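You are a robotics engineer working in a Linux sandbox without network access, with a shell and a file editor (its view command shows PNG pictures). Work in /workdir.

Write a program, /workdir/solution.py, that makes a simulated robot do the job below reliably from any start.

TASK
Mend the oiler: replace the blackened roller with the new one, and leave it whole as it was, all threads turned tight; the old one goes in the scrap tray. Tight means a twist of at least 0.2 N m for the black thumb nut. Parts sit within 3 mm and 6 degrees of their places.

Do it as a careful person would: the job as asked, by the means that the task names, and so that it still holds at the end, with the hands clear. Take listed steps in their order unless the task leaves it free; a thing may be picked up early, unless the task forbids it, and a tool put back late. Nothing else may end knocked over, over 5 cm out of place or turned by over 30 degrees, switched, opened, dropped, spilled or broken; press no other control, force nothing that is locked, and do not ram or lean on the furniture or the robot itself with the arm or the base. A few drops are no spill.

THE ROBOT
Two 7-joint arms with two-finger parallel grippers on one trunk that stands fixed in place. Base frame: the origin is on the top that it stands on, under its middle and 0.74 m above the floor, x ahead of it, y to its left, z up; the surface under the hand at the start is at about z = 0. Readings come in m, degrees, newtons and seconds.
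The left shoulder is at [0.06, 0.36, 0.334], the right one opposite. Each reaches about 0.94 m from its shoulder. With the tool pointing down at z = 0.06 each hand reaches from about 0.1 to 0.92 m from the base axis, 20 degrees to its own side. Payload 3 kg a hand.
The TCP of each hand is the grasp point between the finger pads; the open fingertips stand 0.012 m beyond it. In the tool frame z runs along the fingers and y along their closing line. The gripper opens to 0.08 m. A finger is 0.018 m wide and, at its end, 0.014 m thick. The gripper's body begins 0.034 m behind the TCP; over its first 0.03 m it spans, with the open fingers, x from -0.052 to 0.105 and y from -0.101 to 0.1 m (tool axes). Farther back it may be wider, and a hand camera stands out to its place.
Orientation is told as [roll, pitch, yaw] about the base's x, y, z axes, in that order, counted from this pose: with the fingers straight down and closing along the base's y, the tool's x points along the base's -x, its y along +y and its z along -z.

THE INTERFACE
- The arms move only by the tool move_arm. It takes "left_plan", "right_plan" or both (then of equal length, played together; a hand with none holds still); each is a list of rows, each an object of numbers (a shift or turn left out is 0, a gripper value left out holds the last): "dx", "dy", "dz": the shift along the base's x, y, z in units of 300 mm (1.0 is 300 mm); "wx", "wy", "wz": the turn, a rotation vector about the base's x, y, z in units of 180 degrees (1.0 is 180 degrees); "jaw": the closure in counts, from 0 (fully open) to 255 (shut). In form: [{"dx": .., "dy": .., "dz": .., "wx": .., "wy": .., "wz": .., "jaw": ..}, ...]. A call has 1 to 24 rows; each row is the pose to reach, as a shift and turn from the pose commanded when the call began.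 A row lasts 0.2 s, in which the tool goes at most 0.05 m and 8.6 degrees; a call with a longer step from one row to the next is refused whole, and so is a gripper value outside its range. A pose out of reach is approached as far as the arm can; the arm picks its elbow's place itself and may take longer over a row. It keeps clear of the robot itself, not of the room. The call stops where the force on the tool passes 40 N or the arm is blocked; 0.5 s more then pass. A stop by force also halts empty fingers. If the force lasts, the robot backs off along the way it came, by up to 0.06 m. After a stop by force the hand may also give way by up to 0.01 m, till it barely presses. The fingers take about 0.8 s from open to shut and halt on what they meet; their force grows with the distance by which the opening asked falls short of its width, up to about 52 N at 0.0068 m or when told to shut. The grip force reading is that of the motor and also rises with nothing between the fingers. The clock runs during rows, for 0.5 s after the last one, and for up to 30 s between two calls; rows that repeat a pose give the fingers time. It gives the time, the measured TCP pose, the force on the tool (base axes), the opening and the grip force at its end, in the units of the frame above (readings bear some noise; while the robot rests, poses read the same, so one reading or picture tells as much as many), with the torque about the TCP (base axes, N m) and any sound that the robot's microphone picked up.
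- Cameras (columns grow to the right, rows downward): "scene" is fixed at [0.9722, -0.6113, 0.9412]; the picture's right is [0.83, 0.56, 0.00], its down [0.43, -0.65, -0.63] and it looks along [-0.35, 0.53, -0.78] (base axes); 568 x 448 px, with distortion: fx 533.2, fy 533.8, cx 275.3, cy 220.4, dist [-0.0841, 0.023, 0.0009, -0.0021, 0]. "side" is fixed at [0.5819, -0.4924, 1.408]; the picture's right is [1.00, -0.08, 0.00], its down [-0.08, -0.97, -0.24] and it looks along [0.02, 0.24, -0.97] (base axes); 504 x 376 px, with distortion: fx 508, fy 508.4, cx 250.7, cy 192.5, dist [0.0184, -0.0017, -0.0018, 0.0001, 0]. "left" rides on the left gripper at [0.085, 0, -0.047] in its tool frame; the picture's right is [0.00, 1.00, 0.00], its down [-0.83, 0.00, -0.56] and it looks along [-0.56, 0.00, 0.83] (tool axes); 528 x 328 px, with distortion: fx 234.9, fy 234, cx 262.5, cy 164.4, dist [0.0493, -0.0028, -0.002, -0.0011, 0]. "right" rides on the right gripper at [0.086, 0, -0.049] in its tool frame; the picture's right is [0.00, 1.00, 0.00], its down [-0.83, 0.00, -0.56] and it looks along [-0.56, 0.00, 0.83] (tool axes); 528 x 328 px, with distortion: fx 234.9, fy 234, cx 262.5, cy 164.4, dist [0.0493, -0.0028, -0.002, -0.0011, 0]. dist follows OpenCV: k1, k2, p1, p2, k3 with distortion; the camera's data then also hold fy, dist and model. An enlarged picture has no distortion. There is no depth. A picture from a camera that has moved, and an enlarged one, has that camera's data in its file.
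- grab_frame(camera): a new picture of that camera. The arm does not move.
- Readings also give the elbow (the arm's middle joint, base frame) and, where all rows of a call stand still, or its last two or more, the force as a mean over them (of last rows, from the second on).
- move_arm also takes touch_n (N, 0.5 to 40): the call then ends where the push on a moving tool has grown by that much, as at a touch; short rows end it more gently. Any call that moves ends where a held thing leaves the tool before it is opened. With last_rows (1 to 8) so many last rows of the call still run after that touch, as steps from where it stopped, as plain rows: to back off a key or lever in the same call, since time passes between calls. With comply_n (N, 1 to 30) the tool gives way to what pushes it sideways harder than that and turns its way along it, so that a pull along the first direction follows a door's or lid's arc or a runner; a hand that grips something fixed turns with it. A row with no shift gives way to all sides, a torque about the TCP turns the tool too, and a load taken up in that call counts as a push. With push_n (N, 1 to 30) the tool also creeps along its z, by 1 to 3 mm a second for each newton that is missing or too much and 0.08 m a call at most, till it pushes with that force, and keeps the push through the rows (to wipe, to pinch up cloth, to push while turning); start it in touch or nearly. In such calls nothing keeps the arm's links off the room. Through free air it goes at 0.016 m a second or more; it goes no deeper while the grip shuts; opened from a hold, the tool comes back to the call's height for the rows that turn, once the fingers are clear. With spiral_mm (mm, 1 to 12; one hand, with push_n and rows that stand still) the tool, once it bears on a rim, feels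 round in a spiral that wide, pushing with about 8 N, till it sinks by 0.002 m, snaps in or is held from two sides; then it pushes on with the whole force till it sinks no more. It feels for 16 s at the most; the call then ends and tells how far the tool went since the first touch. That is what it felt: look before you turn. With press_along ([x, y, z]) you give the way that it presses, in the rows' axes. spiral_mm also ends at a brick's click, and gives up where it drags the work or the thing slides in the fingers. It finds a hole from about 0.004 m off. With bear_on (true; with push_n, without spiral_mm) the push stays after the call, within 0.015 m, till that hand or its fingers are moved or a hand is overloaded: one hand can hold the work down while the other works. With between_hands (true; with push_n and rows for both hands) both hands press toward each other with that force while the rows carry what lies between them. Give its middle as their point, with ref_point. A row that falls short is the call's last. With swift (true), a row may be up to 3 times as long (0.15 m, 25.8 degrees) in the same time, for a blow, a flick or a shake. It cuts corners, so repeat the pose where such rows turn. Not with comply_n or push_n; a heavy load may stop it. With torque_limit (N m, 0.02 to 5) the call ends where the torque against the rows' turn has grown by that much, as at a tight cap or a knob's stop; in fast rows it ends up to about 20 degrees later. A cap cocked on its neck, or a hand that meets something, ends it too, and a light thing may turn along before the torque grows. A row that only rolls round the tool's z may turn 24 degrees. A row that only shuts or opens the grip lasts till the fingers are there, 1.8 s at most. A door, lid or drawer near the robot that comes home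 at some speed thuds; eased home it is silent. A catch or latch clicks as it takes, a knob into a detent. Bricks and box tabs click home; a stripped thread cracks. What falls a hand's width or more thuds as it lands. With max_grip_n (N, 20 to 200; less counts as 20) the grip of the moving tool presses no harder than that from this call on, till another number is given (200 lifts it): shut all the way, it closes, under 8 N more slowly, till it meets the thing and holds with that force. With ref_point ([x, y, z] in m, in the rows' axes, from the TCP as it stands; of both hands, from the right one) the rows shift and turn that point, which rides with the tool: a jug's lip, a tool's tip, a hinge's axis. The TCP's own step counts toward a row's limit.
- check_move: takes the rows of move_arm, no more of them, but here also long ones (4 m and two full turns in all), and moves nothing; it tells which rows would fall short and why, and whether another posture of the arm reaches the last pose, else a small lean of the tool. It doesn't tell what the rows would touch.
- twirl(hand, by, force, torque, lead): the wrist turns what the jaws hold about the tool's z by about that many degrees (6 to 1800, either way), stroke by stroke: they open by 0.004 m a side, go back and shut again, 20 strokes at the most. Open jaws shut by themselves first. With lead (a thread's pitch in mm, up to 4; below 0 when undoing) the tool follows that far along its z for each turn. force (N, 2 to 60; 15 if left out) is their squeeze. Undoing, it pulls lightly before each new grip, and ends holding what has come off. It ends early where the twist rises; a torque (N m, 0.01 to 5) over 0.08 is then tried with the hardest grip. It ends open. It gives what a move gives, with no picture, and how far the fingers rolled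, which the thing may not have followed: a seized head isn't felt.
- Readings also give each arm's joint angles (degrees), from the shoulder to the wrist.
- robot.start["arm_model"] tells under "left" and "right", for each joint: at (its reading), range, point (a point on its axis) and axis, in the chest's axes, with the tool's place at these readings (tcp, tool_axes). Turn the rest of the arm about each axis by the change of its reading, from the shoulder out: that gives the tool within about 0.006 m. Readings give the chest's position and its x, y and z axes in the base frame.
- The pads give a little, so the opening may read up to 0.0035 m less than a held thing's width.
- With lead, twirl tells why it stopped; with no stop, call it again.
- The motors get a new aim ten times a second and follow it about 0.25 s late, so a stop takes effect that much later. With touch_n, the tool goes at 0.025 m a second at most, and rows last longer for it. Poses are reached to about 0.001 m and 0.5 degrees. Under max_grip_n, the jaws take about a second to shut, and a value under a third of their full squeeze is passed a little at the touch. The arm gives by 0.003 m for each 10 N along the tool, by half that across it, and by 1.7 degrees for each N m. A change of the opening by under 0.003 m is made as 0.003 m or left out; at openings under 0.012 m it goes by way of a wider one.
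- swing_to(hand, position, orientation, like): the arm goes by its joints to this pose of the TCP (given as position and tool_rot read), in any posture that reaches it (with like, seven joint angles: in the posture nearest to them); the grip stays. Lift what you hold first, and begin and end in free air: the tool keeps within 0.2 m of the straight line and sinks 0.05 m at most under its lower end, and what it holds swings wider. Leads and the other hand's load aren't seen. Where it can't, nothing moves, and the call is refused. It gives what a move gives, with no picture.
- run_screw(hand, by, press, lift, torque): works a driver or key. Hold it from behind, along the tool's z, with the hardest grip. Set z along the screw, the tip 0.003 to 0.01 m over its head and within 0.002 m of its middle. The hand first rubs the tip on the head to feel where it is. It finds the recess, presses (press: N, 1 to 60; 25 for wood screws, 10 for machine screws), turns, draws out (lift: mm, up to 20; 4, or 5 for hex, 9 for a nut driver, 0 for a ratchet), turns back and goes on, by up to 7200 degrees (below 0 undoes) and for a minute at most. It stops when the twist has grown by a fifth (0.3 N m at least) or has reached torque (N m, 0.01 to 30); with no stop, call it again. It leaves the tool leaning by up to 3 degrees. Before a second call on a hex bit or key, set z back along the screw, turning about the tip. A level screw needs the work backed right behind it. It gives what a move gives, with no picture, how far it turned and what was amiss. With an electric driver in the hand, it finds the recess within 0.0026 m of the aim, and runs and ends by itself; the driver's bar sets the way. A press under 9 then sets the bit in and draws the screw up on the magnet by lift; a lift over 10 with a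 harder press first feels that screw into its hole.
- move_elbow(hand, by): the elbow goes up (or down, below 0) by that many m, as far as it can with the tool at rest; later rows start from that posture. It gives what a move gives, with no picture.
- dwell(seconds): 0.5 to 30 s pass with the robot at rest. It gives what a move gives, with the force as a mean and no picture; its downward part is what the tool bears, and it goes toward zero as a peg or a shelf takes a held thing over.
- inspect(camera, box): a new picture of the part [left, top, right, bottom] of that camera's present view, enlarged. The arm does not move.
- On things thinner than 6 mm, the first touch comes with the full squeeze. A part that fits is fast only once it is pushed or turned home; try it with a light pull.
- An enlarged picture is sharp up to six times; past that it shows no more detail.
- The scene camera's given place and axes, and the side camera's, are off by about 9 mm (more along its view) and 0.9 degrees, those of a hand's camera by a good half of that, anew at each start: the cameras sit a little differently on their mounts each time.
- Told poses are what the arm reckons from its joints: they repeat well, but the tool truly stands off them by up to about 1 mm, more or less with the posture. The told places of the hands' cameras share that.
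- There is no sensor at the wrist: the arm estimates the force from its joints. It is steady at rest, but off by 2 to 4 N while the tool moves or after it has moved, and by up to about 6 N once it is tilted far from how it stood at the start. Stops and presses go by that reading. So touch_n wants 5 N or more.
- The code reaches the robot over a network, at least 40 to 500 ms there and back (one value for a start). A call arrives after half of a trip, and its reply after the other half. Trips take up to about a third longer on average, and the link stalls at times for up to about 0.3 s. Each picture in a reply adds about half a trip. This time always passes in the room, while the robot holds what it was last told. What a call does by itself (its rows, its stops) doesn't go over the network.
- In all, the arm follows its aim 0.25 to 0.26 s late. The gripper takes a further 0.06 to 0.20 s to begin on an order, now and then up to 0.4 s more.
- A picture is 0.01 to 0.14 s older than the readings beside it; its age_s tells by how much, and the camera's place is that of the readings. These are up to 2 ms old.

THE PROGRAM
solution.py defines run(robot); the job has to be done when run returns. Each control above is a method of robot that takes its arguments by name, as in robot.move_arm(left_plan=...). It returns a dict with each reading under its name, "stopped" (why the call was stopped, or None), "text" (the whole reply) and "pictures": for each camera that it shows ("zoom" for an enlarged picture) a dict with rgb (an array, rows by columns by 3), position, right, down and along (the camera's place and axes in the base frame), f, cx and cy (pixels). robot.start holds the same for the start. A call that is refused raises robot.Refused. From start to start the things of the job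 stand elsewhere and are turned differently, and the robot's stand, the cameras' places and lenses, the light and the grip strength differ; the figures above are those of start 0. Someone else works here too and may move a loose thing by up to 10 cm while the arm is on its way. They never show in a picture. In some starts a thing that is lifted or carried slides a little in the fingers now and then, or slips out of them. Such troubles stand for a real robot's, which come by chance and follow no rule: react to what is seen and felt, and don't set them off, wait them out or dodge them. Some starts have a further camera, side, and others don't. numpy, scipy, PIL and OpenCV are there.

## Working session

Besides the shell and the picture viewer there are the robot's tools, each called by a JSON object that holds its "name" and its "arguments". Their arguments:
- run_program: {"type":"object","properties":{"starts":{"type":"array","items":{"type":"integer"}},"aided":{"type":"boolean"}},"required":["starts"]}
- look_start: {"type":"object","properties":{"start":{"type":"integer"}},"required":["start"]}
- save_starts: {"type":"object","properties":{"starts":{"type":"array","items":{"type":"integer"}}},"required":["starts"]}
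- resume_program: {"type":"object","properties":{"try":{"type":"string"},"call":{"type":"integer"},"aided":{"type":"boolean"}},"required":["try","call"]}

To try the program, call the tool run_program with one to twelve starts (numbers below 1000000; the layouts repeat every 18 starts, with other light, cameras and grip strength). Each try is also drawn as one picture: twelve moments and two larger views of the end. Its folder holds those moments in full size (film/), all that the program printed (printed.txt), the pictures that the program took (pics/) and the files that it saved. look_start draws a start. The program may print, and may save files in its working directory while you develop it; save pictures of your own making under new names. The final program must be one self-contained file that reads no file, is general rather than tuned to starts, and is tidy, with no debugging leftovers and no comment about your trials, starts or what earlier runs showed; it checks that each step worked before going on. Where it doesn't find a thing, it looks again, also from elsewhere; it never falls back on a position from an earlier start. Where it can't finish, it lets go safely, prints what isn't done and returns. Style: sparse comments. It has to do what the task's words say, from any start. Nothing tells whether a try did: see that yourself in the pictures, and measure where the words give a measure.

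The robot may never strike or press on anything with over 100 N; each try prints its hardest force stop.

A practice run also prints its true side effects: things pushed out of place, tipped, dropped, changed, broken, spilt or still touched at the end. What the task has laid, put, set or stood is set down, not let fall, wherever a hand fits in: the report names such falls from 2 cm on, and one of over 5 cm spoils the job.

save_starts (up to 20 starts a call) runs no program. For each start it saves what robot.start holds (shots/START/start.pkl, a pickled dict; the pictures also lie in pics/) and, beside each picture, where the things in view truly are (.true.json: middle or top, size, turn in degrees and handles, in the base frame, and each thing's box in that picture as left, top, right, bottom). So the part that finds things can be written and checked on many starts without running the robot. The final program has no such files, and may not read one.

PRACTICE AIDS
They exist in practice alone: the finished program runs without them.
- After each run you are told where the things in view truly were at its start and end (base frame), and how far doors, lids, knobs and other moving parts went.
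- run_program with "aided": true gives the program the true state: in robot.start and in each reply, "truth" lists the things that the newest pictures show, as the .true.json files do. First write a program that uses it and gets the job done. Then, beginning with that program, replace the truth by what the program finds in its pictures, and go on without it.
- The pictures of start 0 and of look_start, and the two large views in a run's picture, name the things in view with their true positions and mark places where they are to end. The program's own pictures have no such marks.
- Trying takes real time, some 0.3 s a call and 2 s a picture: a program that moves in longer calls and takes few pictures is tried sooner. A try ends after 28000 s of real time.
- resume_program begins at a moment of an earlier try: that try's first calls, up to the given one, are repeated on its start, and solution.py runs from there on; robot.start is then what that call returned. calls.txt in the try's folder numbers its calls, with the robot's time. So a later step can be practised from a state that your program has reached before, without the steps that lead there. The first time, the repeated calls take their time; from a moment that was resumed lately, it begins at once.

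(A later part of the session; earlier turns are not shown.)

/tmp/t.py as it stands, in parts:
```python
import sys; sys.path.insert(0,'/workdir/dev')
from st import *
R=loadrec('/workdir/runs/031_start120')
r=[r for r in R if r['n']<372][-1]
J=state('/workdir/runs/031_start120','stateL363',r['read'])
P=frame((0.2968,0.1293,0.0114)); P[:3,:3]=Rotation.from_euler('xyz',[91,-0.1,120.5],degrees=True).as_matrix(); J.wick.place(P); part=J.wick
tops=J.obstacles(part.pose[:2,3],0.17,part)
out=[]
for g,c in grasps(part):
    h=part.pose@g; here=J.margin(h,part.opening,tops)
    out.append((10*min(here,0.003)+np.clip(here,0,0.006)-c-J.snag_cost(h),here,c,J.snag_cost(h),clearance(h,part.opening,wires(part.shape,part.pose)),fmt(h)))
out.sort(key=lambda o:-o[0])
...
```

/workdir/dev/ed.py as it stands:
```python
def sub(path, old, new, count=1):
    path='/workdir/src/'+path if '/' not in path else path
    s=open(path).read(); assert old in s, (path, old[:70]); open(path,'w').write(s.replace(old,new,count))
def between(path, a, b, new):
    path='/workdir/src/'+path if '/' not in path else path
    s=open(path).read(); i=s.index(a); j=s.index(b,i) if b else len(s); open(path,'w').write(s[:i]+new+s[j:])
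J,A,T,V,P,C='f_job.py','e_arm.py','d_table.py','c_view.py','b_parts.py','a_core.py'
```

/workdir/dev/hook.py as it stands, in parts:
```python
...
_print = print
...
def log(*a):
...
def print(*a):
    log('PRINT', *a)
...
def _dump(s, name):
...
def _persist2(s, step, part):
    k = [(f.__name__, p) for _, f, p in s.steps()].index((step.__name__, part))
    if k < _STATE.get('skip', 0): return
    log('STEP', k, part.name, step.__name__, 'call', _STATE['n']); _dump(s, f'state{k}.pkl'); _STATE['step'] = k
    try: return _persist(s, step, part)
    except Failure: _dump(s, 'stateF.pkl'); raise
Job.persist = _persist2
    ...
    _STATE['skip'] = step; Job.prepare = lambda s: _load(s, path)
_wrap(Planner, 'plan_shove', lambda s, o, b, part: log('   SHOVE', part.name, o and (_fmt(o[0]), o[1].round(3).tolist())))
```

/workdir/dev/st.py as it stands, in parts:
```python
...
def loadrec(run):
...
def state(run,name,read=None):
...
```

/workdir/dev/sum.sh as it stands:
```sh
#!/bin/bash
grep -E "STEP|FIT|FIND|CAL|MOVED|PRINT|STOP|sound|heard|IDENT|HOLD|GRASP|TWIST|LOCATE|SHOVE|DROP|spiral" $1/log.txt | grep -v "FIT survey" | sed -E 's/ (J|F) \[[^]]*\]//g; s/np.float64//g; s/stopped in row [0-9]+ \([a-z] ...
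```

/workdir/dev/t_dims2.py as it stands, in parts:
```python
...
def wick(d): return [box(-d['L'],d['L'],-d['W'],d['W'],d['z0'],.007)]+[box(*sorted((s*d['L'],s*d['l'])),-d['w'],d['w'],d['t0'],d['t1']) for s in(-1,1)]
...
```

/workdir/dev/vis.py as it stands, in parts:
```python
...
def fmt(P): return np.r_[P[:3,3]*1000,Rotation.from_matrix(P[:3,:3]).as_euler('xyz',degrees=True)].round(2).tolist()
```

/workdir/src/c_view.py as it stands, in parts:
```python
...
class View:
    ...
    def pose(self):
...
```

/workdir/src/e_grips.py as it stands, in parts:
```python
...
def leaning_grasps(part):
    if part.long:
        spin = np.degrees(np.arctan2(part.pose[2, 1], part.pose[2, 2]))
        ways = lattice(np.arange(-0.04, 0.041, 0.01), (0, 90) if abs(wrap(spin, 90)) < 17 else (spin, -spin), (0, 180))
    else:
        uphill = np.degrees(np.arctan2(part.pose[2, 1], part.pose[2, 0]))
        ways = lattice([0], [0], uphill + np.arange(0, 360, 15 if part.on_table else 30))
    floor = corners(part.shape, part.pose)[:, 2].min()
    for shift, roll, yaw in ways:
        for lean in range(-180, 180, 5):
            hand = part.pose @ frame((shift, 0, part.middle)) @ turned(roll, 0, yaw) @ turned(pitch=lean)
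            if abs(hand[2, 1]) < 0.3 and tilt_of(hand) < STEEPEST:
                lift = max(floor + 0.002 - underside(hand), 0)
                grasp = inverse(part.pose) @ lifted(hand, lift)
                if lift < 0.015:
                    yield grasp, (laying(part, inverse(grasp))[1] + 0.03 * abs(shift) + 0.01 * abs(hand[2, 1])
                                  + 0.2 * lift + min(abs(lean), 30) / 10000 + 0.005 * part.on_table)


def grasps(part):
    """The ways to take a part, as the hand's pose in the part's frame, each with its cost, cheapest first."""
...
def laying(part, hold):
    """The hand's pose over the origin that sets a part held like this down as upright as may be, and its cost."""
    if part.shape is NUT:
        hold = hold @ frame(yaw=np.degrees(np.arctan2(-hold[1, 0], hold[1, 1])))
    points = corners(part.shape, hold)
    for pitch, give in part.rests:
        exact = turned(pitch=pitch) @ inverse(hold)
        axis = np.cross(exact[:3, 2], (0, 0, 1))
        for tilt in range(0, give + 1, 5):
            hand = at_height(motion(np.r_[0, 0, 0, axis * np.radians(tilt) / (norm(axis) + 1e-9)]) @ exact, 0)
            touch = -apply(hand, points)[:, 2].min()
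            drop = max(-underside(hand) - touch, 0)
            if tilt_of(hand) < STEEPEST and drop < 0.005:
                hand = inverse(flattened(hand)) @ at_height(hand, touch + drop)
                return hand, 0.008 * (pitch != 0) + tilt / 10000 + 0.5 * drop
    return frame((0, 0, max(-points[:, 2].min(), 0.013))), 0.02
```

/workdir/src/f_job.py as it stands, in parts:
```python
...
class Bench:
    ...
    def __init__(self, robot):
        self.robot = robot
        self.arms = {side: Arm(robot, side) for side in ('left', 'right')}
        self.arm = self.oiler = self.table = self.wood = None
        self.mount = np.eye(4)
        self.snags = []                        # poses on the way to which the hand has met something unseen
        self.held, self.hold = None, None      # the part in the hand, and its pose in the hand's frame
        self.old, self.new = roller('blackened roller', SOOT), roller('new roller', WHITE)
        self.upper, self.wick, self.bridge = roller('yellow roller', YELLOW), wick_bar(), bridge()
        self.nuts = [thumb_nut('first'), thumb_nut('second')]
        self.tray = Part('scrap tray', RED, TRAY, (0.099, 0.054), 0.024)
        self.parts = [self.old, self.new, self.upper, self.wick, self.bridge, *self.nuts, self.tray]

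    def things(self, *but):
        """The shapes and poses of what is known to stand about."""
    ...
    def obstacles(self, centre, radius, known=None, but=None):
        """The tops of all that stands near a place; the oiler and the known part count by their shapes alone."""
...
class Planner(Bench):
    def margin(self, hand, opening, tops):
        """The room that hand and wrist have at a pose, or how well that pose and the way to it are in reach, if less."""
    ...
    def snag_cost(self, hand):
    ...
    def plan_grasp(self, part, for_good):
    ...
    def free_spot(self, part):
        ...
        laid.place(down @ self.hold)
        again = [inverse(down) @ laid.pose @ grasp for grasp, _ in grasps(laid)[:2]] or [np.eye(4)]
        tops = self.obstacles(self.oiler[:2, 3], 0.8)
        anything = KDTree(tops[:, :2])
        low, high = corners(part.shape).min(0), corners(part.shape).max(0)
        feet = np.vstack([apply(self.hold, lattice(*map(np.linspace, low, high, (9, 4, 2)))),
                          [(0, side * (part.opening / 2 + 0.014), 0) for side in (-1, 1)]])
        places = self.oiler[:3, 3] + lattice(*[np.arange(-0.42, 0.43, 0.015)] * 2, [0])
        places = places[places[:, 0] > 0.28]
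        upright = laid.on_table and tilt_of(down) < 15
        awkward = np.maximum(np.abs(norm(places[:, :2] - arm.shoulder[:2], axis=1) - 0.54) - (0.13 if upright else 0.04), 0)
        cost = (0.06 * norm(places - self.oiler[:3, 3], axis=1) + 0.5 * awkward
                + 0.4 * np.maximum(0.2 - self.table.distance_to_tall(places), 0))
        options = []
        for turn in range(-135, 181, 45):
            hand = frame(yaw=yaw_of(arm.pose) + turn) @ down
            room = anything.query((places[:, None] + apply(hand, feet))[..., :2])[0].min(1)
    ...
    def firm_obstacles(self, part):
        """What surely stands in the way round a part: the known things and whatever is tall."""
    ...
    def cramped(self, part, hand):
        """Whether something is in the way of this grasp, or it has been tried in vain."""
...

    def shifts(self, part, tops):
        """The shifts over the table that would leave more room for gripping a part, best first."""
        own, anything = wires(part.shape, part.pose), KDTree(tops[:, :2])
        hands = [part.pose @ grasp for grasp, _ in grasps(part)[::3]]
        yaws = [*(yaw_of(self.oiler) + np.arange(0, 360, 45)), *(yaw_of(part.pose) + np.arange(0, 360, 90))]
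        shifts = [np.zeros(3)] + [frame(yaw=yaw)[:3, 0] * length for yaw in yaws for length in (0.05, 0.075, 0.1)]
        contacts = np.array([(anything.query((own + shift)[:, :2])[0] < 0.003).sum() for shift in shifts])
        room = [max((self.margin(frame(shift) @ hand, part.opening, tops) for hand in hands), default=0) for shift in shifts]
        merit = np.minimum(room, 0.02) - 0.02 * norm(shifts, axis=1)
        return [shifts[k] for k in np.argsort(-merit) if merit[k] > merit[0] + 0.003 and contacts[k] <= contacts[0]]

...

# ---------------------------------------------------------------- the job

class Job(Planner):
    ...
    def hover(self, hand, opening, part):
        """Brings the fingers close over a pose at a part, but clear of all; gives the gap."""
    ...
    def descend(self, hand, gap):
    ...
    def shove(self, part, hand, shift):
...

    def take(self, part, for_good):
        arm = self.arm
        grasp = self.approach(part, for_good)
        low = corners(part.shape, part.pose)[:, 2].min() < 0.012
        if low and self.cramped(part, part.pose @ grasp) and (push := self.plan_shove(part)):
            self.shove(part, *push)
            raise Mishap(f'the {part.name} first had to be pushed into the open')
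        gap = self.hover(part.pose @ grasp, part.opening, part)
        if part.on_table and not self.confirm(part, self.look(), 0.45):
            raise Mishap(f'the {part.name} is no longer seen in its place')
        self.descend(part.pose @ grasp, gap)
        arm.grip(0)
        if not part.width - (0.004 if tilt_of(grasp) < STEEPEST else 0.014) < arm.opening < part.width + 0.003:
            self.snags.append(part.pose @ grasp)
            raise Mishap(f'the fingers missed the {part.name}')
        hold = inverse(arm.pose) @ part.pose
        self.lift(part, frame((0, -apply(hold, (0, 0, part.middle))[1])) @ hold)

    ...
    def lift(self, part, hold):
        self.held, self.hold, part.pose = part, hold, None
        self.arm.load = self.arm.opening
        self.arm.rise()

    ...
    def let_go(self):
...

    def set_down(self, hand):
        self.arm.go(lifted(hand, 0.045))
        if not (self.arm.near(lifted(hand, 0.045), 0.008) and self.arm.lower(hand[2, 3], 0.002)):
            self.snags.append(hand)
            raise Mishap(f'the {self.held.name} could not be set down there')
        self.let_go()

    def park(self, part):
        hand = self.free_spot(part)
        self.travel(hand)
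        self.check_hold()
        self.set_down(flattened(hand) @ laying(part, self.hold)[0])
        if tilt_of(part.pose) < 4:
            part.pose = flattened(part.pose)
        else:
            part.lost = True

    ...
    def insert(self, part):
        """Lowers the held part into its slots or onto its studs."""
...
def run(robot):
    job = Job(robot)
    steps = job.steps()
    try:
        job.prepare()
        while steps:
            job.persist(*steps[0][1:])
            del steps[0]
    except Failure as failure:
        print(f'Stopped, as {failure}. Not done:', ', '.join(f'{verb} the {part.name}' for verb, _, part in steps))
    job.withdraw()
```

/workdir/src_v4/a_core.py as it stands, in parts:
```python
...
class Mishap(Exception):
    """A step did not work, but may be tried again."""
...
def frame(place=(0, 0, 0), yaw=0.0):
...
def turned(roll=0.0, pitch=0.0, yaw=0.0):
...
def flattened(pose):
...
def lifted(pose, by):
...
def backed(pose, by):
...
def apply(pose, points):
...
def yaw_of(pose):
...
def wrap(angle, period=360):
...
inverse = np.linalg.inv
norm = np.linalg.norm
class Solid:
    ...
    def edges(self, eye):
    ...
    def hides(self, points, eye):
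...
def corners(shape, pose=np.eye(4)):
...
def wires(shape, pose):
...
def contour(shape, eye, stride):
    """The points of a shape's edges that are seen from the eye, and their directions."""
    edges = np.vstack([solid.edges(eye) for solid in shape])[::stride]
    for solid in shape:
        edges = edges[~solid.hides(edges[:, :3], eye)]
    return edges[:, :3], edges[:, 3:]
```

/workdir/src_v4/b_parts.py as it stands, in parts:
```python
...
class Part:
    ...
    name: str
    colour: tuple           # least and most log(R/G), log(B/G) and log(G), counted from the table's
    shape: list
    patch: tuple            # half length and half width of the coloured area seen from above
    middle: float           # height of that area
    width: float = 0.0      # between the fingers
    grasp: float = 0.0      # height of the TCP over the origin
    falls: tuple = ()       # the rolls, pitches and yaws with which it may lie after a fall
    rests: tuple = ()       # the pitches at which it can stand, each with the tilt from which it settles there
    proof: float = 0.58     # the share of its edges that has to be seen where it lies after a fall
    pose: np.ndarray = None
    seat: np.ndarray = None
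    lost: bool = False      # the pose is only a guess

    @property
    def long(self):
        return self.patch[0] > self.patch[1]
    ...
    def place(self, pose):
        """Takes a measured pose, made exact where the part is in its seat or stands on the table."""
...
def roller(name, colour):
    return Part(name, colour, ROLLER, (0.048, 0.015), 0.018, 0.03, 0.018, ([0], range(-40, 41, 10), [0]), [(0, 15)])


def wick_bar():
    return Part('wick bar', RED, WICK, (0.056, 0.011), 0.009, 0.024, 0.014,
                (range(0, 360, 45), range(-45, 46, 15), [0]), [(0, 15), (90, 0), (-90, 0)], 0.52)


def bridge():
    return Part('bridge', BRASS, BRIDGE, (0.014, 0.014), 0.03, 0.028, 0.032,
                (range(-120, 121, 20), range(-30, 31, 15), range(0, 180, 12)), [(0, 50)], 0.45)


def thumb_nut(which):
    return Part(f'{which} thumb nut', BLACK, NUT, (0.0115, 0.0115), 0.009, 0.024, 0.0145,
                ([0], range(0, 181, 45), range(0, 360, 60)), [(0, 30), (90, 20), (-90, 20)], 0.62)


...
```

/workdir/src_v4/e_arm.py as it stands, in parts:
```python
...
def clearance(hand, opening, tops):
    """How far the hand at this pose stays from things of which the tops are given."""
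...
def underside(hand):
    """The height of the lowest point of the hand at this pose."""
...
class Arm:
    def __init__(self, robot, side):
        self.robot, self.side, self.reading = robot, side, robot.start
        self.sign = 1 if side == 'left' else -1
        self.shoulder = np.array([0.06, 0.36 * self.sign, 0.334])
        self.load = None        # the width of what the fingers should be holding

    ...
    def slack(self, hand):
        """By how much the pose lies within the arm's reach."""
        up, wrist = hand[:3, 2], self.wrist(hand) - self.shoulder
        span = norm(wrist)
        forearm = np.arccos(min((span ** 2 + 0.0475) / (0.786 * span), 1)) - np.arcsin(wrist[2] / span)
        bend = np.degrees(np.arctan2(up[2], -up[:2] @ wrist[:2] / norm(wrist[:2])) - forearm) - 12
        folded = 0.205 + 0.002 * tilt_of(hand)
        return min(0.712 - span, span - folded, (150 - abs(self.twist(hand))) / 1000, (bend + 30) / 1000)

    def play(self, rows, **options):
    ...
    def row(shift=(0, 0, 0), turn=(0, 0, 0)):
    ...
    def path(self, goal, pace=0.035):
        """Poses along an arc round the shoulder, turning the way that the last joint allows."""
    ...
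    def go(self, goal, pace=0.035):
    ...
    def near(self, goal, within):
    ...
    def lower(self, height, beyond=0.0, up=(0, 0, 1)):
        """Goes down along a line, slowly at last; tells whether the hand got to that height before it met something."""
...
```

View /tmp/a.png

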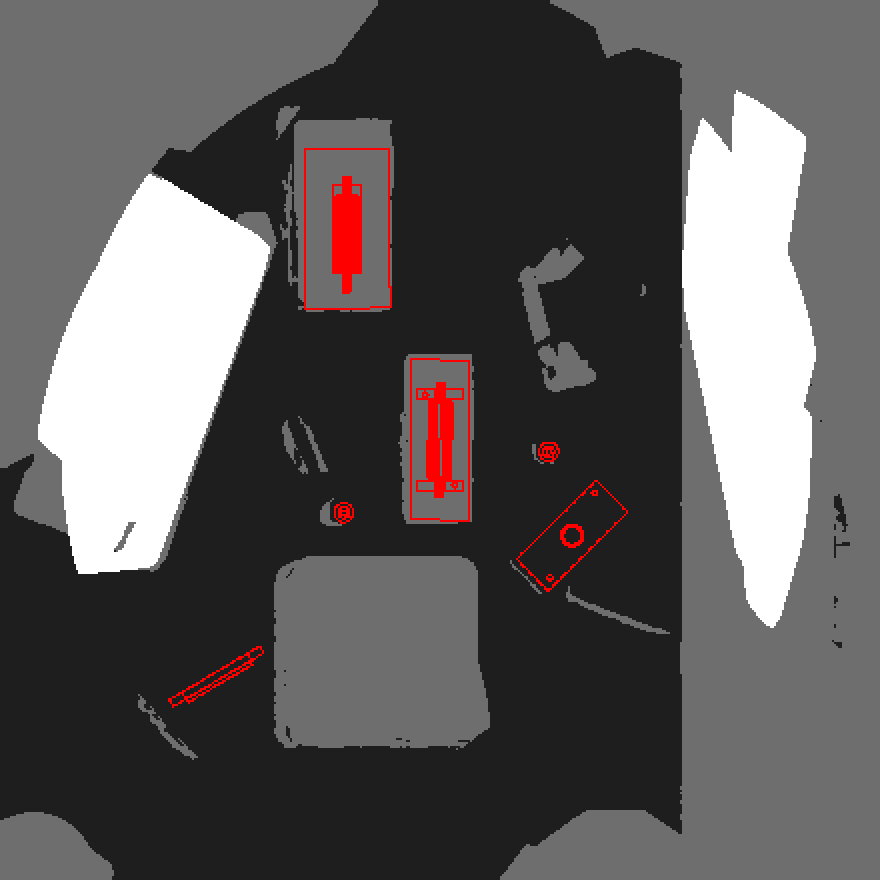

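```bash
cd /workdir; python3 - <<'E'
import sys; sys.path.insert(0,'dev')
from ed import *
G='e_grips.py'
sub(G,"(0, 90) if abs(wrap(spin, 90)) < 17 else (spin, -spin), (0, 180))","(0, 90) if abs(wrap(spin, 90)) < 17 else [-spin], (0, 180))")
sub(G,"@ turned(roll, 0, yaw) @ turned(pitch=lean)","@ turned(roll) @ turned(0, lean, yaw)")
sub(G,"    floor = corners(part.shape, part.pose)[:, 2].min()\n","    floor, own = corners(part.shape, part.pose)[:, 2].min(), wires(part.shape, part.pose)\n")
sub(G,"                if lift < 0.015:\n","                if lift < 0.015 and clearance(lifted(hand, lift), part.opening, own) > -0.001:\n")
sub(C,'''        edges = edges[~solid.hides(edges[:, :3], eye)]
    return edges[:, :3], edges[:, 3:]''','''        edges = edges[~solid.hides(edges[:, :3], eye)]
    return np.hsplit(edges if len(edges) else shape[0].samples[:1], 2)''')
sub(A,'''        self.load = None        # the width''','''        self.neighbour = self.shoulder[:2] * (1, -1)
        self.load = None        # the width''')
sub(A,'''        return min(0.712 - span, span - folded, (150''','''        apart = norm(apply(hand, [(0, 0, 0), (0, 0, 0.21)])[:, :2] - self.neighbour, axis=1).min() - 0.24
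        return min(0.712 - span, span - folded, apart, (150''')
sub(J,"places = places[places[:, 0] > 0.28]","places = places[(places[:, 0] > 0.28) & (norm(places[:, :2] - arm.neighbour, axis=1) > 0.31)]")
between(J,"    def shifts(self, part, tops):","# ---------------------------------------------------------------- the job",'''    def shifts(self, part):
        """The shifts over the table that would leave more room for gripping a part, best first."""
        tops = self.obstacles(part.pose[:2, 3], 0.3, part, part)
        hands = [part.pose @ grasp for grasp, _ in grasps(part)[::3]]
        yaws = [*(yaw_of(self.oiler) + np.arange(0, 360, 45)), *(yaw_of(part.pose) + np.arange(0, 360, 90))]
        shifts = [np.zeros(3)] + [frame(yaw=yaw)[:3, 0] * length for yaw in yaws for length in (0.05, 0.075, 0.1)]
        contacts = self.contacts(part, shifts)
        room = [max(self.margin(frame(shift) @ hand, part.opening, tops) for hand in hands) for shift in shifts]
        merit = np.minimum(room, 0.02) - 0.02 * norm(shifts, axis=1)
        return [shifts[k] for k in np.argsort(-merit) if merit[k] > merit[0] + 0.003 and contacts[k] <= contacts[0]]

    def contacts(self, part, shifts):
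        """For each shift of a part, how many of its points would come against other things."""
        own, anything = wires(part.shape, part.pose), KDTree(self.obstacles(part.pose[:2, 3], 0.8, part, part)[:, :2])
        return [(anything.query((own + shift)[:, :2])[0] < 0.003).sum() for shift in shifts]

    def plan_shove(self, part, shifts, heights):
        """The pose from which the shut fingers best push a part by one of the shifts, and that shift; or None."""
        middle, own = apply(part.pose, (0, 0, part.middle)), wires(part.shape, part.pose)
        anything, firm = self.obstacles(middle, 0.3, part, part), self.firm_obstacles(part)

        def start_of(style, shift):
            aside, height, lean, yaw = style
            way = frame((*middle[:2], own[:, 2].min()), np.degrees(np.arctan2(shift[1], shift[0])))
            backs = apply(inverse(way), own)[:, 0].min() - np.arange(0.014, 0.3, 0.005)
            hands = (backed(way @ frame((back, aside, height), yaw) @ turned(pitch=lean), 0.012) for back in backs)
            return next(hand for hand in hands if clearance(hand, 0, own) > 0.004)

        def cost(style, shift):
            start = start_of(style, shift)
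            hands = [frame(share * shift) @ start for share in np.linspace(0, 1, 6)]
            room = min(0.004, underside(start), *(self.margin(hand, 0, firm) for hand in hands))
            spare = min(0.004, *(clearance(hand, 0, anything) for hand in hands[::2])) if room > -0.006 else -0.02
            return self.snag_cost(start) - room - 0.2 * spare + 0.05 * abs(style[0]) + abs(style[2]) / 1e5

        best, least = None, 0.007
        for shift in shifts:
            found = differential_evolution(cost, ((-0.012, 0.012), heights, (-32, 45), (-45, 360)), (shift,),
                                           strategy='rand1bin', popsize=8, maxiter=25, seed=0, polish=False)
            if found.fun < least - 0.001:
                best, least = (start_of(found.x, shift), shift), found.fun
            if least < -0.003:
                break
        return best

    def plan_push(self, part, hand):
        """The push that has to come before this grasp, if any: the wick is tipped off its side, others get room."""
        points = corners(part.shape, part.pose)
        if part is self.wick and abs(part.pose[2, 1]) > 0.95 and points[:, 2].max() < 0.028:
            shift = -0.032 * part.pose[:3, 2] * (1, 1, 0)
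            if not any(self.contacts(part, [0 * shift, 0.4 * shift, 0.8 * shift])):
                return self.plan_shove(part, [shift], (0.017, 0.018))
        if points[:, 2].min() < 0.012 and self.cramped(part, hand):
            return self.plan_shove(part, self.shifts(part), (0.004, 0.01))


''')
sub(J,'''        low = corners(part.shape, part.pose)[:, 2].min() < 0.012
        if low and self.cramped(part, part.pose @ grasp) and (push := self.plan_shove(part)):
            self.shove(part, *push)
            raise Mishap(f'the {part.name} first had to be pushed into the open')''','''        if push := self.plan_push(part, part.pose @ grasp):
            self.shove(part, *push)
            raise Mishap(f'the {part.name} first had to be pushed so that it can be gripped')''')
sub(J,"    except Failure as failure:\n        print(f'Stopped, as {failure}.","    except Exception as failure:\n        print(f'Stopped, as {failure}.")
sub('/workdir/dev/hook.py',"lambda s, o, b, part: log('   SHOVE'","lambda s, o, b, part, *a: log('   SHOVE'")
sub('/workdir/dev/hook.py',"    except Failure: _dump(s, 'stateF.pkl'); raise","    except Exception as e:\n        _dump(s, 'stateF.pkl'); isinstance(e, Failure) or (_print(_tb.format_exc()[-500:]), log(_tb.format_exc())); raise")
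E
python3 /tmp/t.py; cat >> /tmp/t.py <<'E'
t0=time.time(); g=J.plan_grasp(part,True); print(fmt(part.pose@g),time.time()-t0); p=J.plan_push(part,part.pose@g); print(p and (fmt(p[0]),p[1]), J.contacts(part,[np.zeros(3)]), time.time()-t0)
E
python3 /tmp/t.py | tail -2; ./build.sh hook rs cases
```

```text
[0.011  0.009  0.0243 0.0007 0.009 ] [294.4, 151.1, 13.85, 1.0, -0.1, 120.5]
[0.0109 0.0091 0.0244 0.0007 0.0091] [294.4, 151.1, 14.64, 1.0, 4.9, 120.59]
[0.0108 0.0091 0.0246 0.0006 0.0091] [294.4, 151.1, 15.37, 1.02, 9.9, 120.68]
[0.0107 0.0091 0.0247 0.0006 0.0091] [294.4, 151.1, 16.0, 1.03, 14.9, 120.77]
[0.0107 0.0091 0.0245 0.0009 0.0091] [294.4, 151.1, 14.68, 1.0, -5.1, 120.41]
[0.0106 0.009  0.0246 0.0008 0.009 ] [289.33, 159.72, 13.85, 1.0, -0.1, 120.5]
[0.0106 0.0091 0.0248 0.0007 0.0091] [289.33, 159.72, 14.68, 1.0, -5.1, 120.41]
[0.0103 0.0091 0.0247 0.0009 0.0091] [289.33, 159.72, 14.64, 1.0, 4.9, 120.59]
[294.4, 151.1, 13.85, 1.0, -0.1, 120.5] 0.557720422744751
([330.44, 148.9, 29.11, -0.0, 0.4, -122.76], array([-0.02756744, -0.01623959,  0.        ])) [np.int64(0)] 2.8870303630828857
1557 solution.py
```

{"name": "resume_program", "arguments": {"try": "runs/029_start120", "call": 271, "aided": true}}

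```text
start 120: the program ran to its end; ended at 1999 s after 484 calls; force stops 0; side effects: none; picture: runs/032_start120/film.png
truly, at the start (base frame, m): new roller middle [0.818, -0.334, 0.015], turned -119.0 degrees; yellow upper roller middle [0.6, -0.145, 0.06], turned 0.0 degrees; red wick bar middle [0.6, -0.145, 0.082], turned 0.0 degrees; oiler bridge middle [0.6, -0.145, 0.115], turned 0.0 degrees; black thumb nut middle [0.543, -0.163, 0.107], turned 0.0 degrees; black thumb nut middle [0.657, -0.127, 0.107], turned 0.0 degrees; blackened roller middle [0.6, -0.145, 0.03], turned 0.0 degrees; scrap tray top [0.865, -0.03, 0.004], turned 0.0 degrees; oiler leaflet middle [0.672, 0.222, 0.133], turned -20.0 degrees; grey parts tray middle [0.335, -0.075, 0.008], turned 0.0 degrees; wooden roller rest middle [0.741, -0.294, 0.016], turned 14.0 degrees
truly, at the end (base frame, m): new roller middle [0.6, -0.145, 0.03], turned 180.0 degrees; yellow upper roller middle [0.6, -0.145, 0.06], turned 0.0 degrees; red wick bar middle [0.658, 0.039, 0.012], turned 135.0 degrees; oiler bridge middle [0.481, -0.31, 0.023], turned -45.0 degrees; black thumb nut middle [0.585, -0.28, 0.007], turned -83.0 degrees; black thumb nut middle [0.51, -0.02, 0.007], turned -47.0 degrees; blackened roller middle [0.857, -0.029, 0.019], turned 0.0 degrees; scrap tray top [0.865, -0.03, 0.004], turned 0.0 degrees; oiler leaflet middle [0.672, 0.222, 0.133], turned -20.0 degrees; scrap tray middle [0.865, -0.03, 0.015], turned 0.0 degrees; grey parts tray middle [0.335, -0.075, 0.008], turned 0.0 degrees; wooden roller rest middle [0.741, -0.294, 0.016], turned 14.0 degrees
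[53 721.6] the wick bar first had to be pushed so that it can be gripped
[71 775.6] the wick bar first had to be pushed so that it can be gripped
[92 832.6] the wick bar first had to be pushed so that it can be gripped
[112 890.8] the wick bar first had to be pushed so that it can be gripped
[136 952.2] the wick bar could not be set down there
[160 1024.4] the wick bar first had to be pushed so that it can be gripped
[177 1075.1] the wick bar first had to be pushed so that it can be gripped
[197 1135.1] the wick bar first had to be pushed so that it can be gripped
[242 1267.7] the wick bar first had to be pushed so that it can be gripped
[262 1330.5] the wick bar first had to be pushed so that it can be gripped
[283 1388.1] the wick bar first had to be pushed so that it can be gripped
[329 1519.2] the wick bar first had to be pushed so that it can be gripped
[348 1576.5] the wick bar first had to be pushed so that it can be gripped
[367 1638.0] the wick bar first had to be pushed so that it can be gripped
[385 1696.2] the wick bar first had to be pushed so that it can be gripped
[404 1755.2] the wick bar first had to be pushed so that it can be gripped
[423 1814.8] the wick bar first had to be pushed so that it can be gripped
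[442 1877.8] the wick bar first had to be pushed so that it can be gripped
[462 1936.2] the wick bar first had to be pushed so that it can be gripped
[482 1994.4] the wick bar first had to be pushed so that it can be gripped
[482 1994.4] Stopped, as too many tries with the wick bar. Not done: put in the wick bar, put in the br
end 484 1998.8
```

```bash
cd /workdir; dev/sum.sh runs/032_start120 | cut -c1-220 | head -60; sed -n '/^4[4-9] /p;/^5[0-3] /p' runs/032_start120/log.txt | cut -c1-170
```

```text
STEP 8 wick bar put_in call 0
LOCATE wick bar call 0
   IDENT wick bar 0.55 [572.5, -0.3, 41.6, 145.4, 5.3, 25.2] tilt 145 err [0.7, 22.2, -9.7] 0.2 true [0.566, 0.006, 0.015] 90
   IDENT wick bar 0.73 [569.8, -0.9, 14.9, -90.9, 3.8, 24.5] tilt 91 err [0.6, 0.2, -0.3] -0.5 true [0.566, 0.006, 0.015] 90
   GRASP wick bar [-0.1, -1.2, 9.0, -90.0, 0.0, 165.0] hand [566.0, 7.3, 15.9, 0.9, 11.2, -155.3]
   HOLD wick bar [-1.6, -1.7, 6.6, 0.1, -7.4, -0.2] err [-1.3, -6.1, -0.1] 0.2 true [0.361, 0.11, 0.164] 90
LOCATE wick bar call 34
   IDENT wick bar 0.7 [363.7, 117.2, 10.9, -91.1, -0.0, 159.8] tilt 91 err [-0.0, 1.3, -0.2] -0.2 true [0.361, 0.11, 0.012] 90
   GRASP wick bar [20.0, -2.7, 8.9, 90.0, 0.0, 0.0] hand [341.8, 115.7, 13.4, -1.1, -0.0, 159.8]
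   SHOVE wick bar ([352.1, 85.2, 28.4, 0.0, -0.1, 66.8], [0.011, 0.03, 0.0])
PRINT Trying again: the wick bar first had to be pushed so that it can be gripped
LOCATE wick bar call 55
   IDENT wick bar 0.68 [371.9, 136.6, 9.5, -82.3, -0.1, 156.9] tilt 82 err [-0.6, 1.4, -1.2] -0.1 true [0.368, 0.129, 0.012] 81
   GRASP wick bar [10.0, -7.5, 10.0, 90.0, 0.0, 10.0] hand [359.2, 132.3, 18.2, 7.9, 9.8, 158.2]
   SHOVE wick bar ([358.0, 109.3, 28.3, 0.0, 1.4, -120.6], [0.012, 0.029, -0.0])
PRINT Trying again: the wick bar first had to be pushed so that it can be gripped
LOCATE wick bar call 73
   IDENT wick bar 0.7 [384.0, 158.0, 10.6, -83.4, -0.0, 149.3] tilt 83 err [-0.7, 0.4, -1.1] 0.3 true [0.379, 0.151, 0.012] 81
   GRASP wick bar [10.0, -7.6, 9.9, -90.0, -0.0, -165.0] hand [370.8, 155.4, 19.3, -6.8, -14.9, -28.9]
   SHOVE wick bar ([365.6, 133.5, 28.9, -0.0, -1.8, 53.4], [0.016, 0.027, -0.0])
PRINT Trying again: the wick bar first had to be pushed so that it can be gripped
LOCATE wick bar call 94
   IDENT wick bar 0.69 [398.2, 177.5, 10.4, -82.9, 0.0, 143.1] tilt 83 err [-0.3, 0.6, -1.0] 0.1 true [0.393, 0.171, 0.012] 81
   GRASP wick bar [-0.0, -8.8, 10.1, 90.0, 0.0, 25.0] hand [392.9, 170.4, 20.3, 7.8, 24.8, 146.4]
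   SHOVE wick bar ([365.1, 154.4, 26.5, 0.0, 33.4, 172.8], [0.019, 0.025, -0.0])
PRINT Trying again: the wick bar first had to be pushed so that it can be gripped
LOCATE wick bar call 114
   IDENT wick bar 0.72 [414.8, 196.1, 9.9, -82.4, -0.1, 135.5] tilt 82 err [-0.6, 1.1, -0.4] 0.5 true [0.409, 0.191, 0.012] 81
   GRASP wick bar [10.0, -10.2, 10.4, -90.0, -0.0, -150.0] hand [401.4, 196.7, 21.4, -8.8, -29.6, -40.1]
   HOLD wick bar [-5.9, -0.4, 7.6, -0.0, -2.3, 0.5] err [8.1, -3.6, -1.5] -0.1 true [0.29, 0.14, 0.164] 89
135 951.1 put_in>park>set_down>lower [0.2857, 0.1402, 0.0494] [0.0, 0.2, 5.1] Tz -0.04 op 0.0145 46.8 STOP  touch
136 952.2 put_in>park>set_down>lower [0.2857, 0.1407, 0.0488] [0.1, -0.2, 4.9] Tz -0.07 op 0.0145 47.3 STOP  touch
PRINT Trying again: the wick bar could not be set down there
   HOLD wick bar [-7.2, -1.6, 2.3, -0.1, 7.9, -0.8] err [16.1, 0.3, 0.8] -0.3 true [0.298, 0.158, 0.154] 89
141 966.5 put_in>park>set_down>lower [0.3018, 0.1551, 0.0471] [-0.1, -0.9, 140.4] Tz -0.05 op 0.0145 46.8 STOP  touch
LOCATE wick bar call 143
   IDENT wick bar 0.74 [296.3, 152.4, 11.5, 90.6, -0.1, 141.3] tilt 91 err [-0.6, -0.6, 0.9] 0.3 true [0.3, 0.158, 0.012] 90
   GRASP wick bar [-0.0, -2.4, 9.0, -90.0, -0.0, 180.0] hand [301.9, 159.5, 13.8, 0.6, -0.1, 141.3]
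   SHOVE wick bar ([320.2, 183.2, 28.8, -0.0, -0.4, -26.3], [-0.02, -0.025, 0.0])
PRINT Trying again: the wick bar first had to be pushed so that it can be gripped
LOCATE wick bar call 161
   IDENT wick bar 0.72 [284.3, 135.0, 10.3, 81.2, -0.0, 147.3] tilt 81 err [-0.2, -0.6, 0.2] 0.3 true [0.288, 0.141, 0.012] 81
   GRASP wick bar [-40.0, -6.5, 10.0, -90.0, -0.0, 180.0] hand [255.4, 164.0, 18.3, -8.8, -0.0, 147.3]
   SHOVE wick bar ([304.0, 175.2, 26.5, 0.0, 40.6, -163.1], [-0.017, -0.027, -0.0])
PRINT Trying again: the wick bar first had to be pushed so that it can be gripped
LOCATE wick bar call 179
   IDENT wick bar 0.71 [275.1, 122.1, 10.8, 81.2, 0.1, 145.7] tilt 81 err [-0.1, -0.1, 0.4] -0.3 true [0.279, 0.128, 0.012] 81
   GRASP wick bar [-40.0, -6.6, 10.0, -90.0, 0.0, 180.0] hand [247.1, 152.0, 18.8, -8.8, 0.1, 145.7]
   SHOVE wick bar ([304.7, 143.3, 29.3, 0.0, -15.7, 122.4], [-0.018, -0.026, -0.0])
PRINT Trying again: the wick bar first had to be pushed so that it can be gripped
LOCATE wick bar call 199
   IDENT wick bar 0.71 [259.2, 105.5, 10.7, 80.9, 0.1, 132.5] tilt 81 err [-0.1, -0.3, 0.8] 0.5 true [0.264, 0.11, 0.012] 81
   GRASP wick bar [-10.0, -6.7, 10.1, -90.0, -0.0, 180.0] hand [259.0, 118.9, 18.9, -9.1, 0.1, 132.5]
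   HOLD wick bar [0.4, -1.9, -1.0, 0.0, -0.2, 0.0] err [-0.8, 1.3, 0.9] 0.3 true [0.315, 0.145, 0.158] 89
LOCATE wick bar call 223
   IDENT wick bar 0.71 [308.3, 146.0, 11.4, 91.5, -0.1, 87.4] tilt 91 err [-0.3, -0.8, 0.8] 0.4 true [0.315, 0.146, 0.012] 90
   GRASP wick bar [-30.0, -6.3, 8.8, -90.0, 0.0, 135.0] hand [318.6, 175.6, 17.6, 2.1, 44.9, 88.8]
   SHOVE wick bar ([352.6, 159.4, 26.6, 0.0, 37.8, 90.7], [-0.032, 0.001, 0.0])
PRINT Trying again: the wick bar first had to be pushed so that it can be gripped
LOCATE wick bar call 244
44 706.0 put_in>pick>take>shove>hover>travel>go [0.3528, 0.0867, 0.1712] [-0.1, -0.2, 75.0] F [-0.5, 1.9, 0.1] Tz 0.04 op 0.033 0.0 J [-57, -29, 113, 128, 38, 46, -44] 
45 707.0 put_in>pick>take>shove>hover>travel>go [0.3534, 0.085, 0.1655] [-0.1, -0.2, 66.8] F [-0.9, 1.7, 1.2] Tz 0.0 op 0.033 0.1 J [-56, -30, 113, 128, 40, 46, -38] 
46 708.2 put_in>pick>take>shove>hover>grip [0.3523, 0.0857, 0.1656] [-0.1, -0.2, 66.9] F [-0.4, 1.1, 1.5] Tz 0.02 op 0.0 36.3 J [-56, -30, 113, 128, 40, 46, -38] 
47 709.6 put_in>pick>take>shove>hover>go [0.3524, 0.0848, 0.0674] [-0.1, -0.2, 66.9] F [-0.3, 1.7, 0.2] Tz -0.09 op 0.0 36.6 J [-69, -40, 128, 126, 54, 39, -46] 
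48 710.7 put_in>pick>take>shove>descend>settle>go [0.3522, 0.0848, 0.0686] [-0.1, -0.2, 66.4] F [0.1, 1.7, 0.3] Tz -0.1 op 0.0 35.9 J [-69, -40, 128, 126, 54, 39, -46] 
49 711.7 put_in>pick>take>shove>descend>settle>go [0.3524, 0.0848, 0.0685] [0.1, 0.2, 66.9] F [-0.4, 0.8, 0.5] Tz -0.07 op 0.0 36.1 J [-69, -40, 128, 126, 53, 40, -46] 
50 714.7 put_in>pick>take>shove>descend>lower [0.3517, 0.0854, 0.0282] [0.1, 0.2, 66.9] F [0.3, 1.0, 1.2] Tz 0.05 op 0.0 35.6 J [-74, -44, 134, 124, 58, 36, -48] 
51 719.3 put_in>pick>take>shove [0.3626, 0.1151, 0.0281] [0.1, 0.3, 66.9] F [1.0, 0.7, 0.0] Tz -0.01 op 0.0 36.6 J [-75, -48, 135, 118, 56, 40, -46] 
52 720.4 put_in>pick>take>shove>go [0.3607, 0.1078, 0.0319] [0.2, 0.1, 66.8] F [1.2, 1.6, 1.2] Tz -0.03 op 0.0 36.4 J [-74, -46, 134, 120, 56, 39, -46] 
53 721.6 put_in>pick>take>shove>go [0.3603, 0.1077, 0.0712] [0.1, 0.1, 66.9] F [-0.5, 1.1, -0.4] Tz -0.04 op 0.0 36.5 J [-71, -42, 129, 122, 52, 42, -44] 
```

```bash
cd /workdir; cat > /tmp/t.py <<'E'
import sys; sys.path.insert(0,'/workdir/dev')
from st import *
R=loadrec('/workdir/runs/032_start120')
r=[r for r in R if r['n']<44][-1]
J=state('/workdir/runs/032_start120','stateL34',r['read'])
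P=frame((0.3637,0.1172,0.0109)); P[:3,:3]=Rotation.from_euler('xyz',[-91.1,0,159.8],degrees=True).as_matrix(); J.wick.place(P); part=J.wick
tops=J.obstacles(part.pose[:2,3],0.17,part)
out=[]
for g,c in grasps(part):
    h=part.pose@g; here=J.margin(h,part.opening,tops)
    out.append((10*min(here,0.003)+np.clip(here,0,0.006)-c-J.snag_cost(h),here,c,J.arm.slack(h),clearance(h,part.opening,tops),fmt(h)))
for o in out[:16]: print(np.round(o[:5],4),o[5])
out.sort(key=lambda o:-o[0]); print()
for o in out[:3]: print(np.round(o[:5],4),o[5])
E
python3 /tmp/t.py
```

```text
[-0.3249 -0.0312  0.0124  0.0184 -0.0058] [360.59, 108.76, 17.01, -1.56, 44.99, 158.7]
[-0.0721 -0.006   0.0124  0.0286 -0.006 ] [360.59, 108.76, 17.01, 1.56, 44.99, -19.1]
[-0.0719 -0.0059  0.0127  0.0296 -0.0059] [369.98, 105.3, 17.01, 1.56, 44.99, -19.1]
[-0.4039 -0.0391  0.0127  0.0099 -0.0057] [351.21, 112.21, 17.01, -1.56, 44.99, 158.7]
[-0.0962 -0.0083  0.013   0.0306 -0.0083] [379.36, 101.85, 17.01, 1.56, 44.99, -19.1]
[-0.481  -0.0468  0.013   0.0015 -0.0057] [341.82, 115.66, 17.01, -1.56, 44.99, 158.7]
[-0.0888 -0.0075  0.0133  0.0315 -0.0075] [388.75, 98.4, 17.01, 1.56, 44.99, -19.1]
[-0.5561 -0.0543  0.0133 -0.0067 -0.0058] [332.44, 119.11, 17.01, -1.56, 44.99, 158.7]
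[-0.093  -0.0079  0.0136  0.0325 -0.0079] [398.13, 94.94, 17.01, 1.56, 44.99, -19.1]
[-0.6289 -0.0615  0.0136 -0.0148 -0.0055] [323.05, 122.57, 17.01, -1.56, 44.99, 158.7]
[0.0149 0.0056 0.0207 0.0507 0.0056] [360.59, 108.76, 13.45, -1.1, 0.0, 159.8]
[0.0149 0.0056 0.0207 0.0275 0.0056] [360.59, 108.76, 13.45, 1.1, 0.0, -20.2]
[0.006  0.0025 0.021  0.0509 0.0025] [369.98, 105.3, 13.45, -1.1, 0.0, 159.8]
[0.006  0.0025 0.021  0.0285 0.0025] [369.98, 105.3, 13.45, 1.1, 0.0, -20.2]
[0.015  0.0084 0.021  0.0504 0.0084] [351.21, 112.21, 13.45, -1.1, 0.0, 159.8]
[0.015  0.0084 0.021  0.0265 0.0084] [351.21, 112.21, 13.45, 1.1, 0.0, -20.2]

[0.015  0.0084 0.021  0.0504 0.0084] [351.21, 112.21, 13.45, -1.1, 0.0, 159.8]
[0.015  0.0084 0.021  0.0265 0.0084] [351.21, 112.21, 13.45, 1.1, 0.0, -20.2]
[0.0149 0.0056 0.0207 0.0275 0.0056] [360.59, 108.76, 13.45, 1.1, 0.0, -20.2]
```

```bash
cd /workdir; python3 - <<'E'
import sys; sys.path.insert(0,'dev')
from ed import *
G='e_grips.py'
old=open('src_v4/f_job.py').read()
keep=old[old.index("    def shifts(self, part, tops):"):old.index("# ---------------------------------------------------------------- the job")]
keep=keep.replace("max((self.margin(frame(shift) @ hand, part.opening, tops) for hand in hands), default=0)","max(self.margin(frame(shift) @ hand, part.opening, tops) for hand in hands)")
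keep=keep.rstrip('\n')+'''

    def plan_tipping(self, part):
        """The way to roll the wick off its side and the hand's pose to begin with; None unless it lies so, with room."""
        if part is not self.wick or abs(part.pose[2, 1]) < 0.95 or corners(part.shape, part.pose)[:, 2].max() > 0.028:
            return None
        way = flattened(part.pose @ frame((0, 0, part.middle)) @ turned(pitch=90))
        firm = self.firm_obstacles(part)
        room, yaw = max((min(self.margin(way @ frame((x, 0, 0.022), yaw), 0, firm) for x in (-0.021, 0, 0.021)), yaw)
                        for yaw in (0, 180))
        return (way, way @ frame((-0.021, 0, 0.022), yaw)) if room > 0.003 else None


'''
between(J,"    def shifts(self, part):","# ---------------------------------------------------------------- the job",keep)
sub(J,'''        if push := self.plan_push(part, part.pose @ grasp):
            self.shove(part, *push)
            raise Mishap(f'the {part.name} first had to be pushed so that it can be gripped')''','''        if not self.tipped and (tipping := self.plan_tipping(part)):
            self.tip_over(part, *tipping)
            raise Mishap(f'the {part.name} first had to be rolled off its side')
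        low = corners(part.shape, part.pose)[:, 2].min() < 0.012
        if low and self.cramped(part, part.pose @ grasp) and (push := self.plan_shove(part)):
            self.shove(part, *push)
            raise Mishap(f'the {part.name} first had to be pushed into the open')''')
sub(J,'''    def take(self, part, for_good):''','''    def tip_over(self, part, way, hand):
        """Brings the fingertips against the wick and sweeps them up in an arc, as a level push would only slide it."""
        self.tipped = True
        self.descend(hand, self.hover(hand, 0, part))
        slopes = np.radians(np.r_[[0] * 5, np.linspace(65, 0, 11), [0] * 3])
        arc = 0.002 * np.cumsum([np.cos(slopes), 0 * slopes, np.sin(slopes)], axis=1)
        self.arm.play([self.arm.row(shift) for shift in (way[:3, :3] @ arc).T], touch_n=12)

    def take(self, part, for_good):''')
sub(J,"        self.held, self.hold, part.pose = part, hold, None\n","        self.held, self.hold, self.tipped, part.pose = part, hold, False, None\n")
sub(J,"        self.old, self.new = roller(","        self.tipped = False                    # the wick has been tipped where it lies\n        self.old, self.new = roller(")
between(J,"    def set_down(self, hand):","    def park(",'''    def set_down(self, hand):
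        arm, over = self.arm, lifted(hand, 0.045)
        arm.go(over)
        if arm.near(over, 0.008):
            arm.lower(hand[2, 3], 0.002)
        if not arm.near(hand, 0.011):
            self.snags.append(hand)
            raise Mishap(f'the {self.held.name} could not be set down there')
        self.let_go()

''')
sub(P,"    rests: tuple = ()       # the pitches at which it can stand, each with the tilt from which it settles there","    rests: tuple = ()       # the rolls and pitches at which it can stand, each with the tilt from which it settles")
sub(P,"[0]), [(0, 15)])","[0]), [(0, 0, 15)])")
sub(P,"[(0, 15), (90, 0), (-90, 0)], 0.52)","\n                [(0, 0, 15), (90, 0, 0), (-90, 0, 0), (0, 90, 0), (0, -90, 0)], 0.52)")
sub(P,"[0]), \n","[0]),\n")
sub(P,"[(0, 50)], 0.45","[(0, 0, 50)], 0.45")
sub(P,"[(0, 30), (90, 20), (-90, 20)], 0.62","[(0, 0, 30), (0, 90, 20), (0, -90, 20)], 0.62")
sub(G,"    for pitch, give in part.rests:\n        exact = turned(pitch=pitch) @","    for roll, pitch, give in part.rests:\n        exact = turned(roll, pitch) @")
sub(G,"0.008 * (pitch != 0) + tilt","0.008 * (roll != 0 or pitch != 0) + tilt")
E
grep -n "rests\|(0, 0, 15)" src/*.py | cut -c1-170; ./build.sh hook rs cases; echo "_wrap(Planner, 'plan_tipping', lambda s, o, b, part: o and log('   TIP', _fmt(o[1])))" >> dev/hook.py; ./build.sh hook rs cases; cat dev/sum.sh
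```

```text
src/b_parts.py:16:    rests: tuple = ()       # the rolls and pitches at which it can stand, each with the tilt from which it settles
src/b_parts.py:98:    return Part(name, colour, ROLLER, (0.048, 0.015), 0.018, 0.03, 0.018, ([0], range(-40, 41, 10), [0]), [(0, 0, 15)])
src/b_parts.py:104:                [(0, 0, 15), (90, 0, 0), (-90, 0, 0), (0, 90, 0), (0, -90, 0)], 0.52)
src/e_grips.py:46:    for roll, pitch, give in part.rests:
1569 solution.py
1570 solution.py
#!/bin/bash
grep -E "STEP|FIT|FIND|CAL|MOVED|PRINT|STOP|sound|heard|IDENT|HOLD|GRASP|TWIST|LOCATE|SHOVE|DROP|spiral" $1/log.txt | grep -v "FIT survey" | sed -E 's/ (J|F) \[[^]]*\]//g; s/np.float64//g; s/stopped in row [0-9]+ \([a-z]+ hand\)://; s/; the commanded pose.*//; s/the force on the tool changed by as much as was asked/touch/' | cut -c1-${2:-190}
```

{"name": "resume_program", "arguments": {"try": "runs/029_start120", "call": 271, "aided": true}}

```text
start 120: the program ran to its end; ended at 870 s after 120 calls; force stops 0; side effects: none; picture: runs/033_start120/film.png
truly, at the start (base frame, m): new roller middle [0.818, -0.334, 0.015], turned -119.0 degrees; yellow upper roller middle [0.6, -0.145, 0.06], turned 0.0 degrees; red wick bar middle [0.6, -0.145, 0.082], turned 0.0 degrees; oiler bridge middle [0.6, -0.145, 0.115], turned 0.0 degrees; black thumb nut middle [0.543, -0.163, 0.107], turned 0.0 degrees; black thumb nut middle [0.657, -0.127, 0.107], turned 0.0 degrees; blackened roller middle [0.6, -0.145, 0.03], turned 0.0 degrees; scrap tray top [0.865, -0.03, 0.004], turned 0.0 degrees; oiler leaflet middle [0.672, 0.222, 0.133], turned -20.0 degrees; grey parts tray middle [0.335, -0.075, 0.008], turned 0.0 degrees; wooden roller rest middle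 [0.741, -0.294, 0.016], turned 14.0 degrees
truly, at the end (base frame, m): new roller middle [0.6, -0.145, 0.03], turned 180.0 degrees; yellow upper roller middle [0.6, -0.145, 0.06], turned 0.0 degrees; red wick bar middle [0.6, -0.145, 0.082], turned 0.0 degrees; oiler bridge middle [0.599, -0.145, 0.115], turned 0.0 degrees; black thumb nut middle [0.585, -0.28, 0.007], turned -83.0 degrees; black thumb nut middle [0.51, -0.02, 0.007], turned -47.0 degrees; blackened roller middle [0.857, -0.029, 0.019], turned 0.0 degrees; scrap tray top [0.865, -0.03, 0.004], turned 0.0 degrees; wooden roller rest middle [0.741, -0.294, 0.016], turned 14.0 degrees; grey parts tray middle [0.335, -0.075, 0.008], turned 0.0 degrees; scrap tray middle [0.865, -0.03, 0.015], turned 0.0 degrees; oiler leaflet middle [0.672, 0.222, 0.133], turned -20.0 degrees
[67 766.3] the wick bar first had to be rolled off its side
end 120 869.5
```

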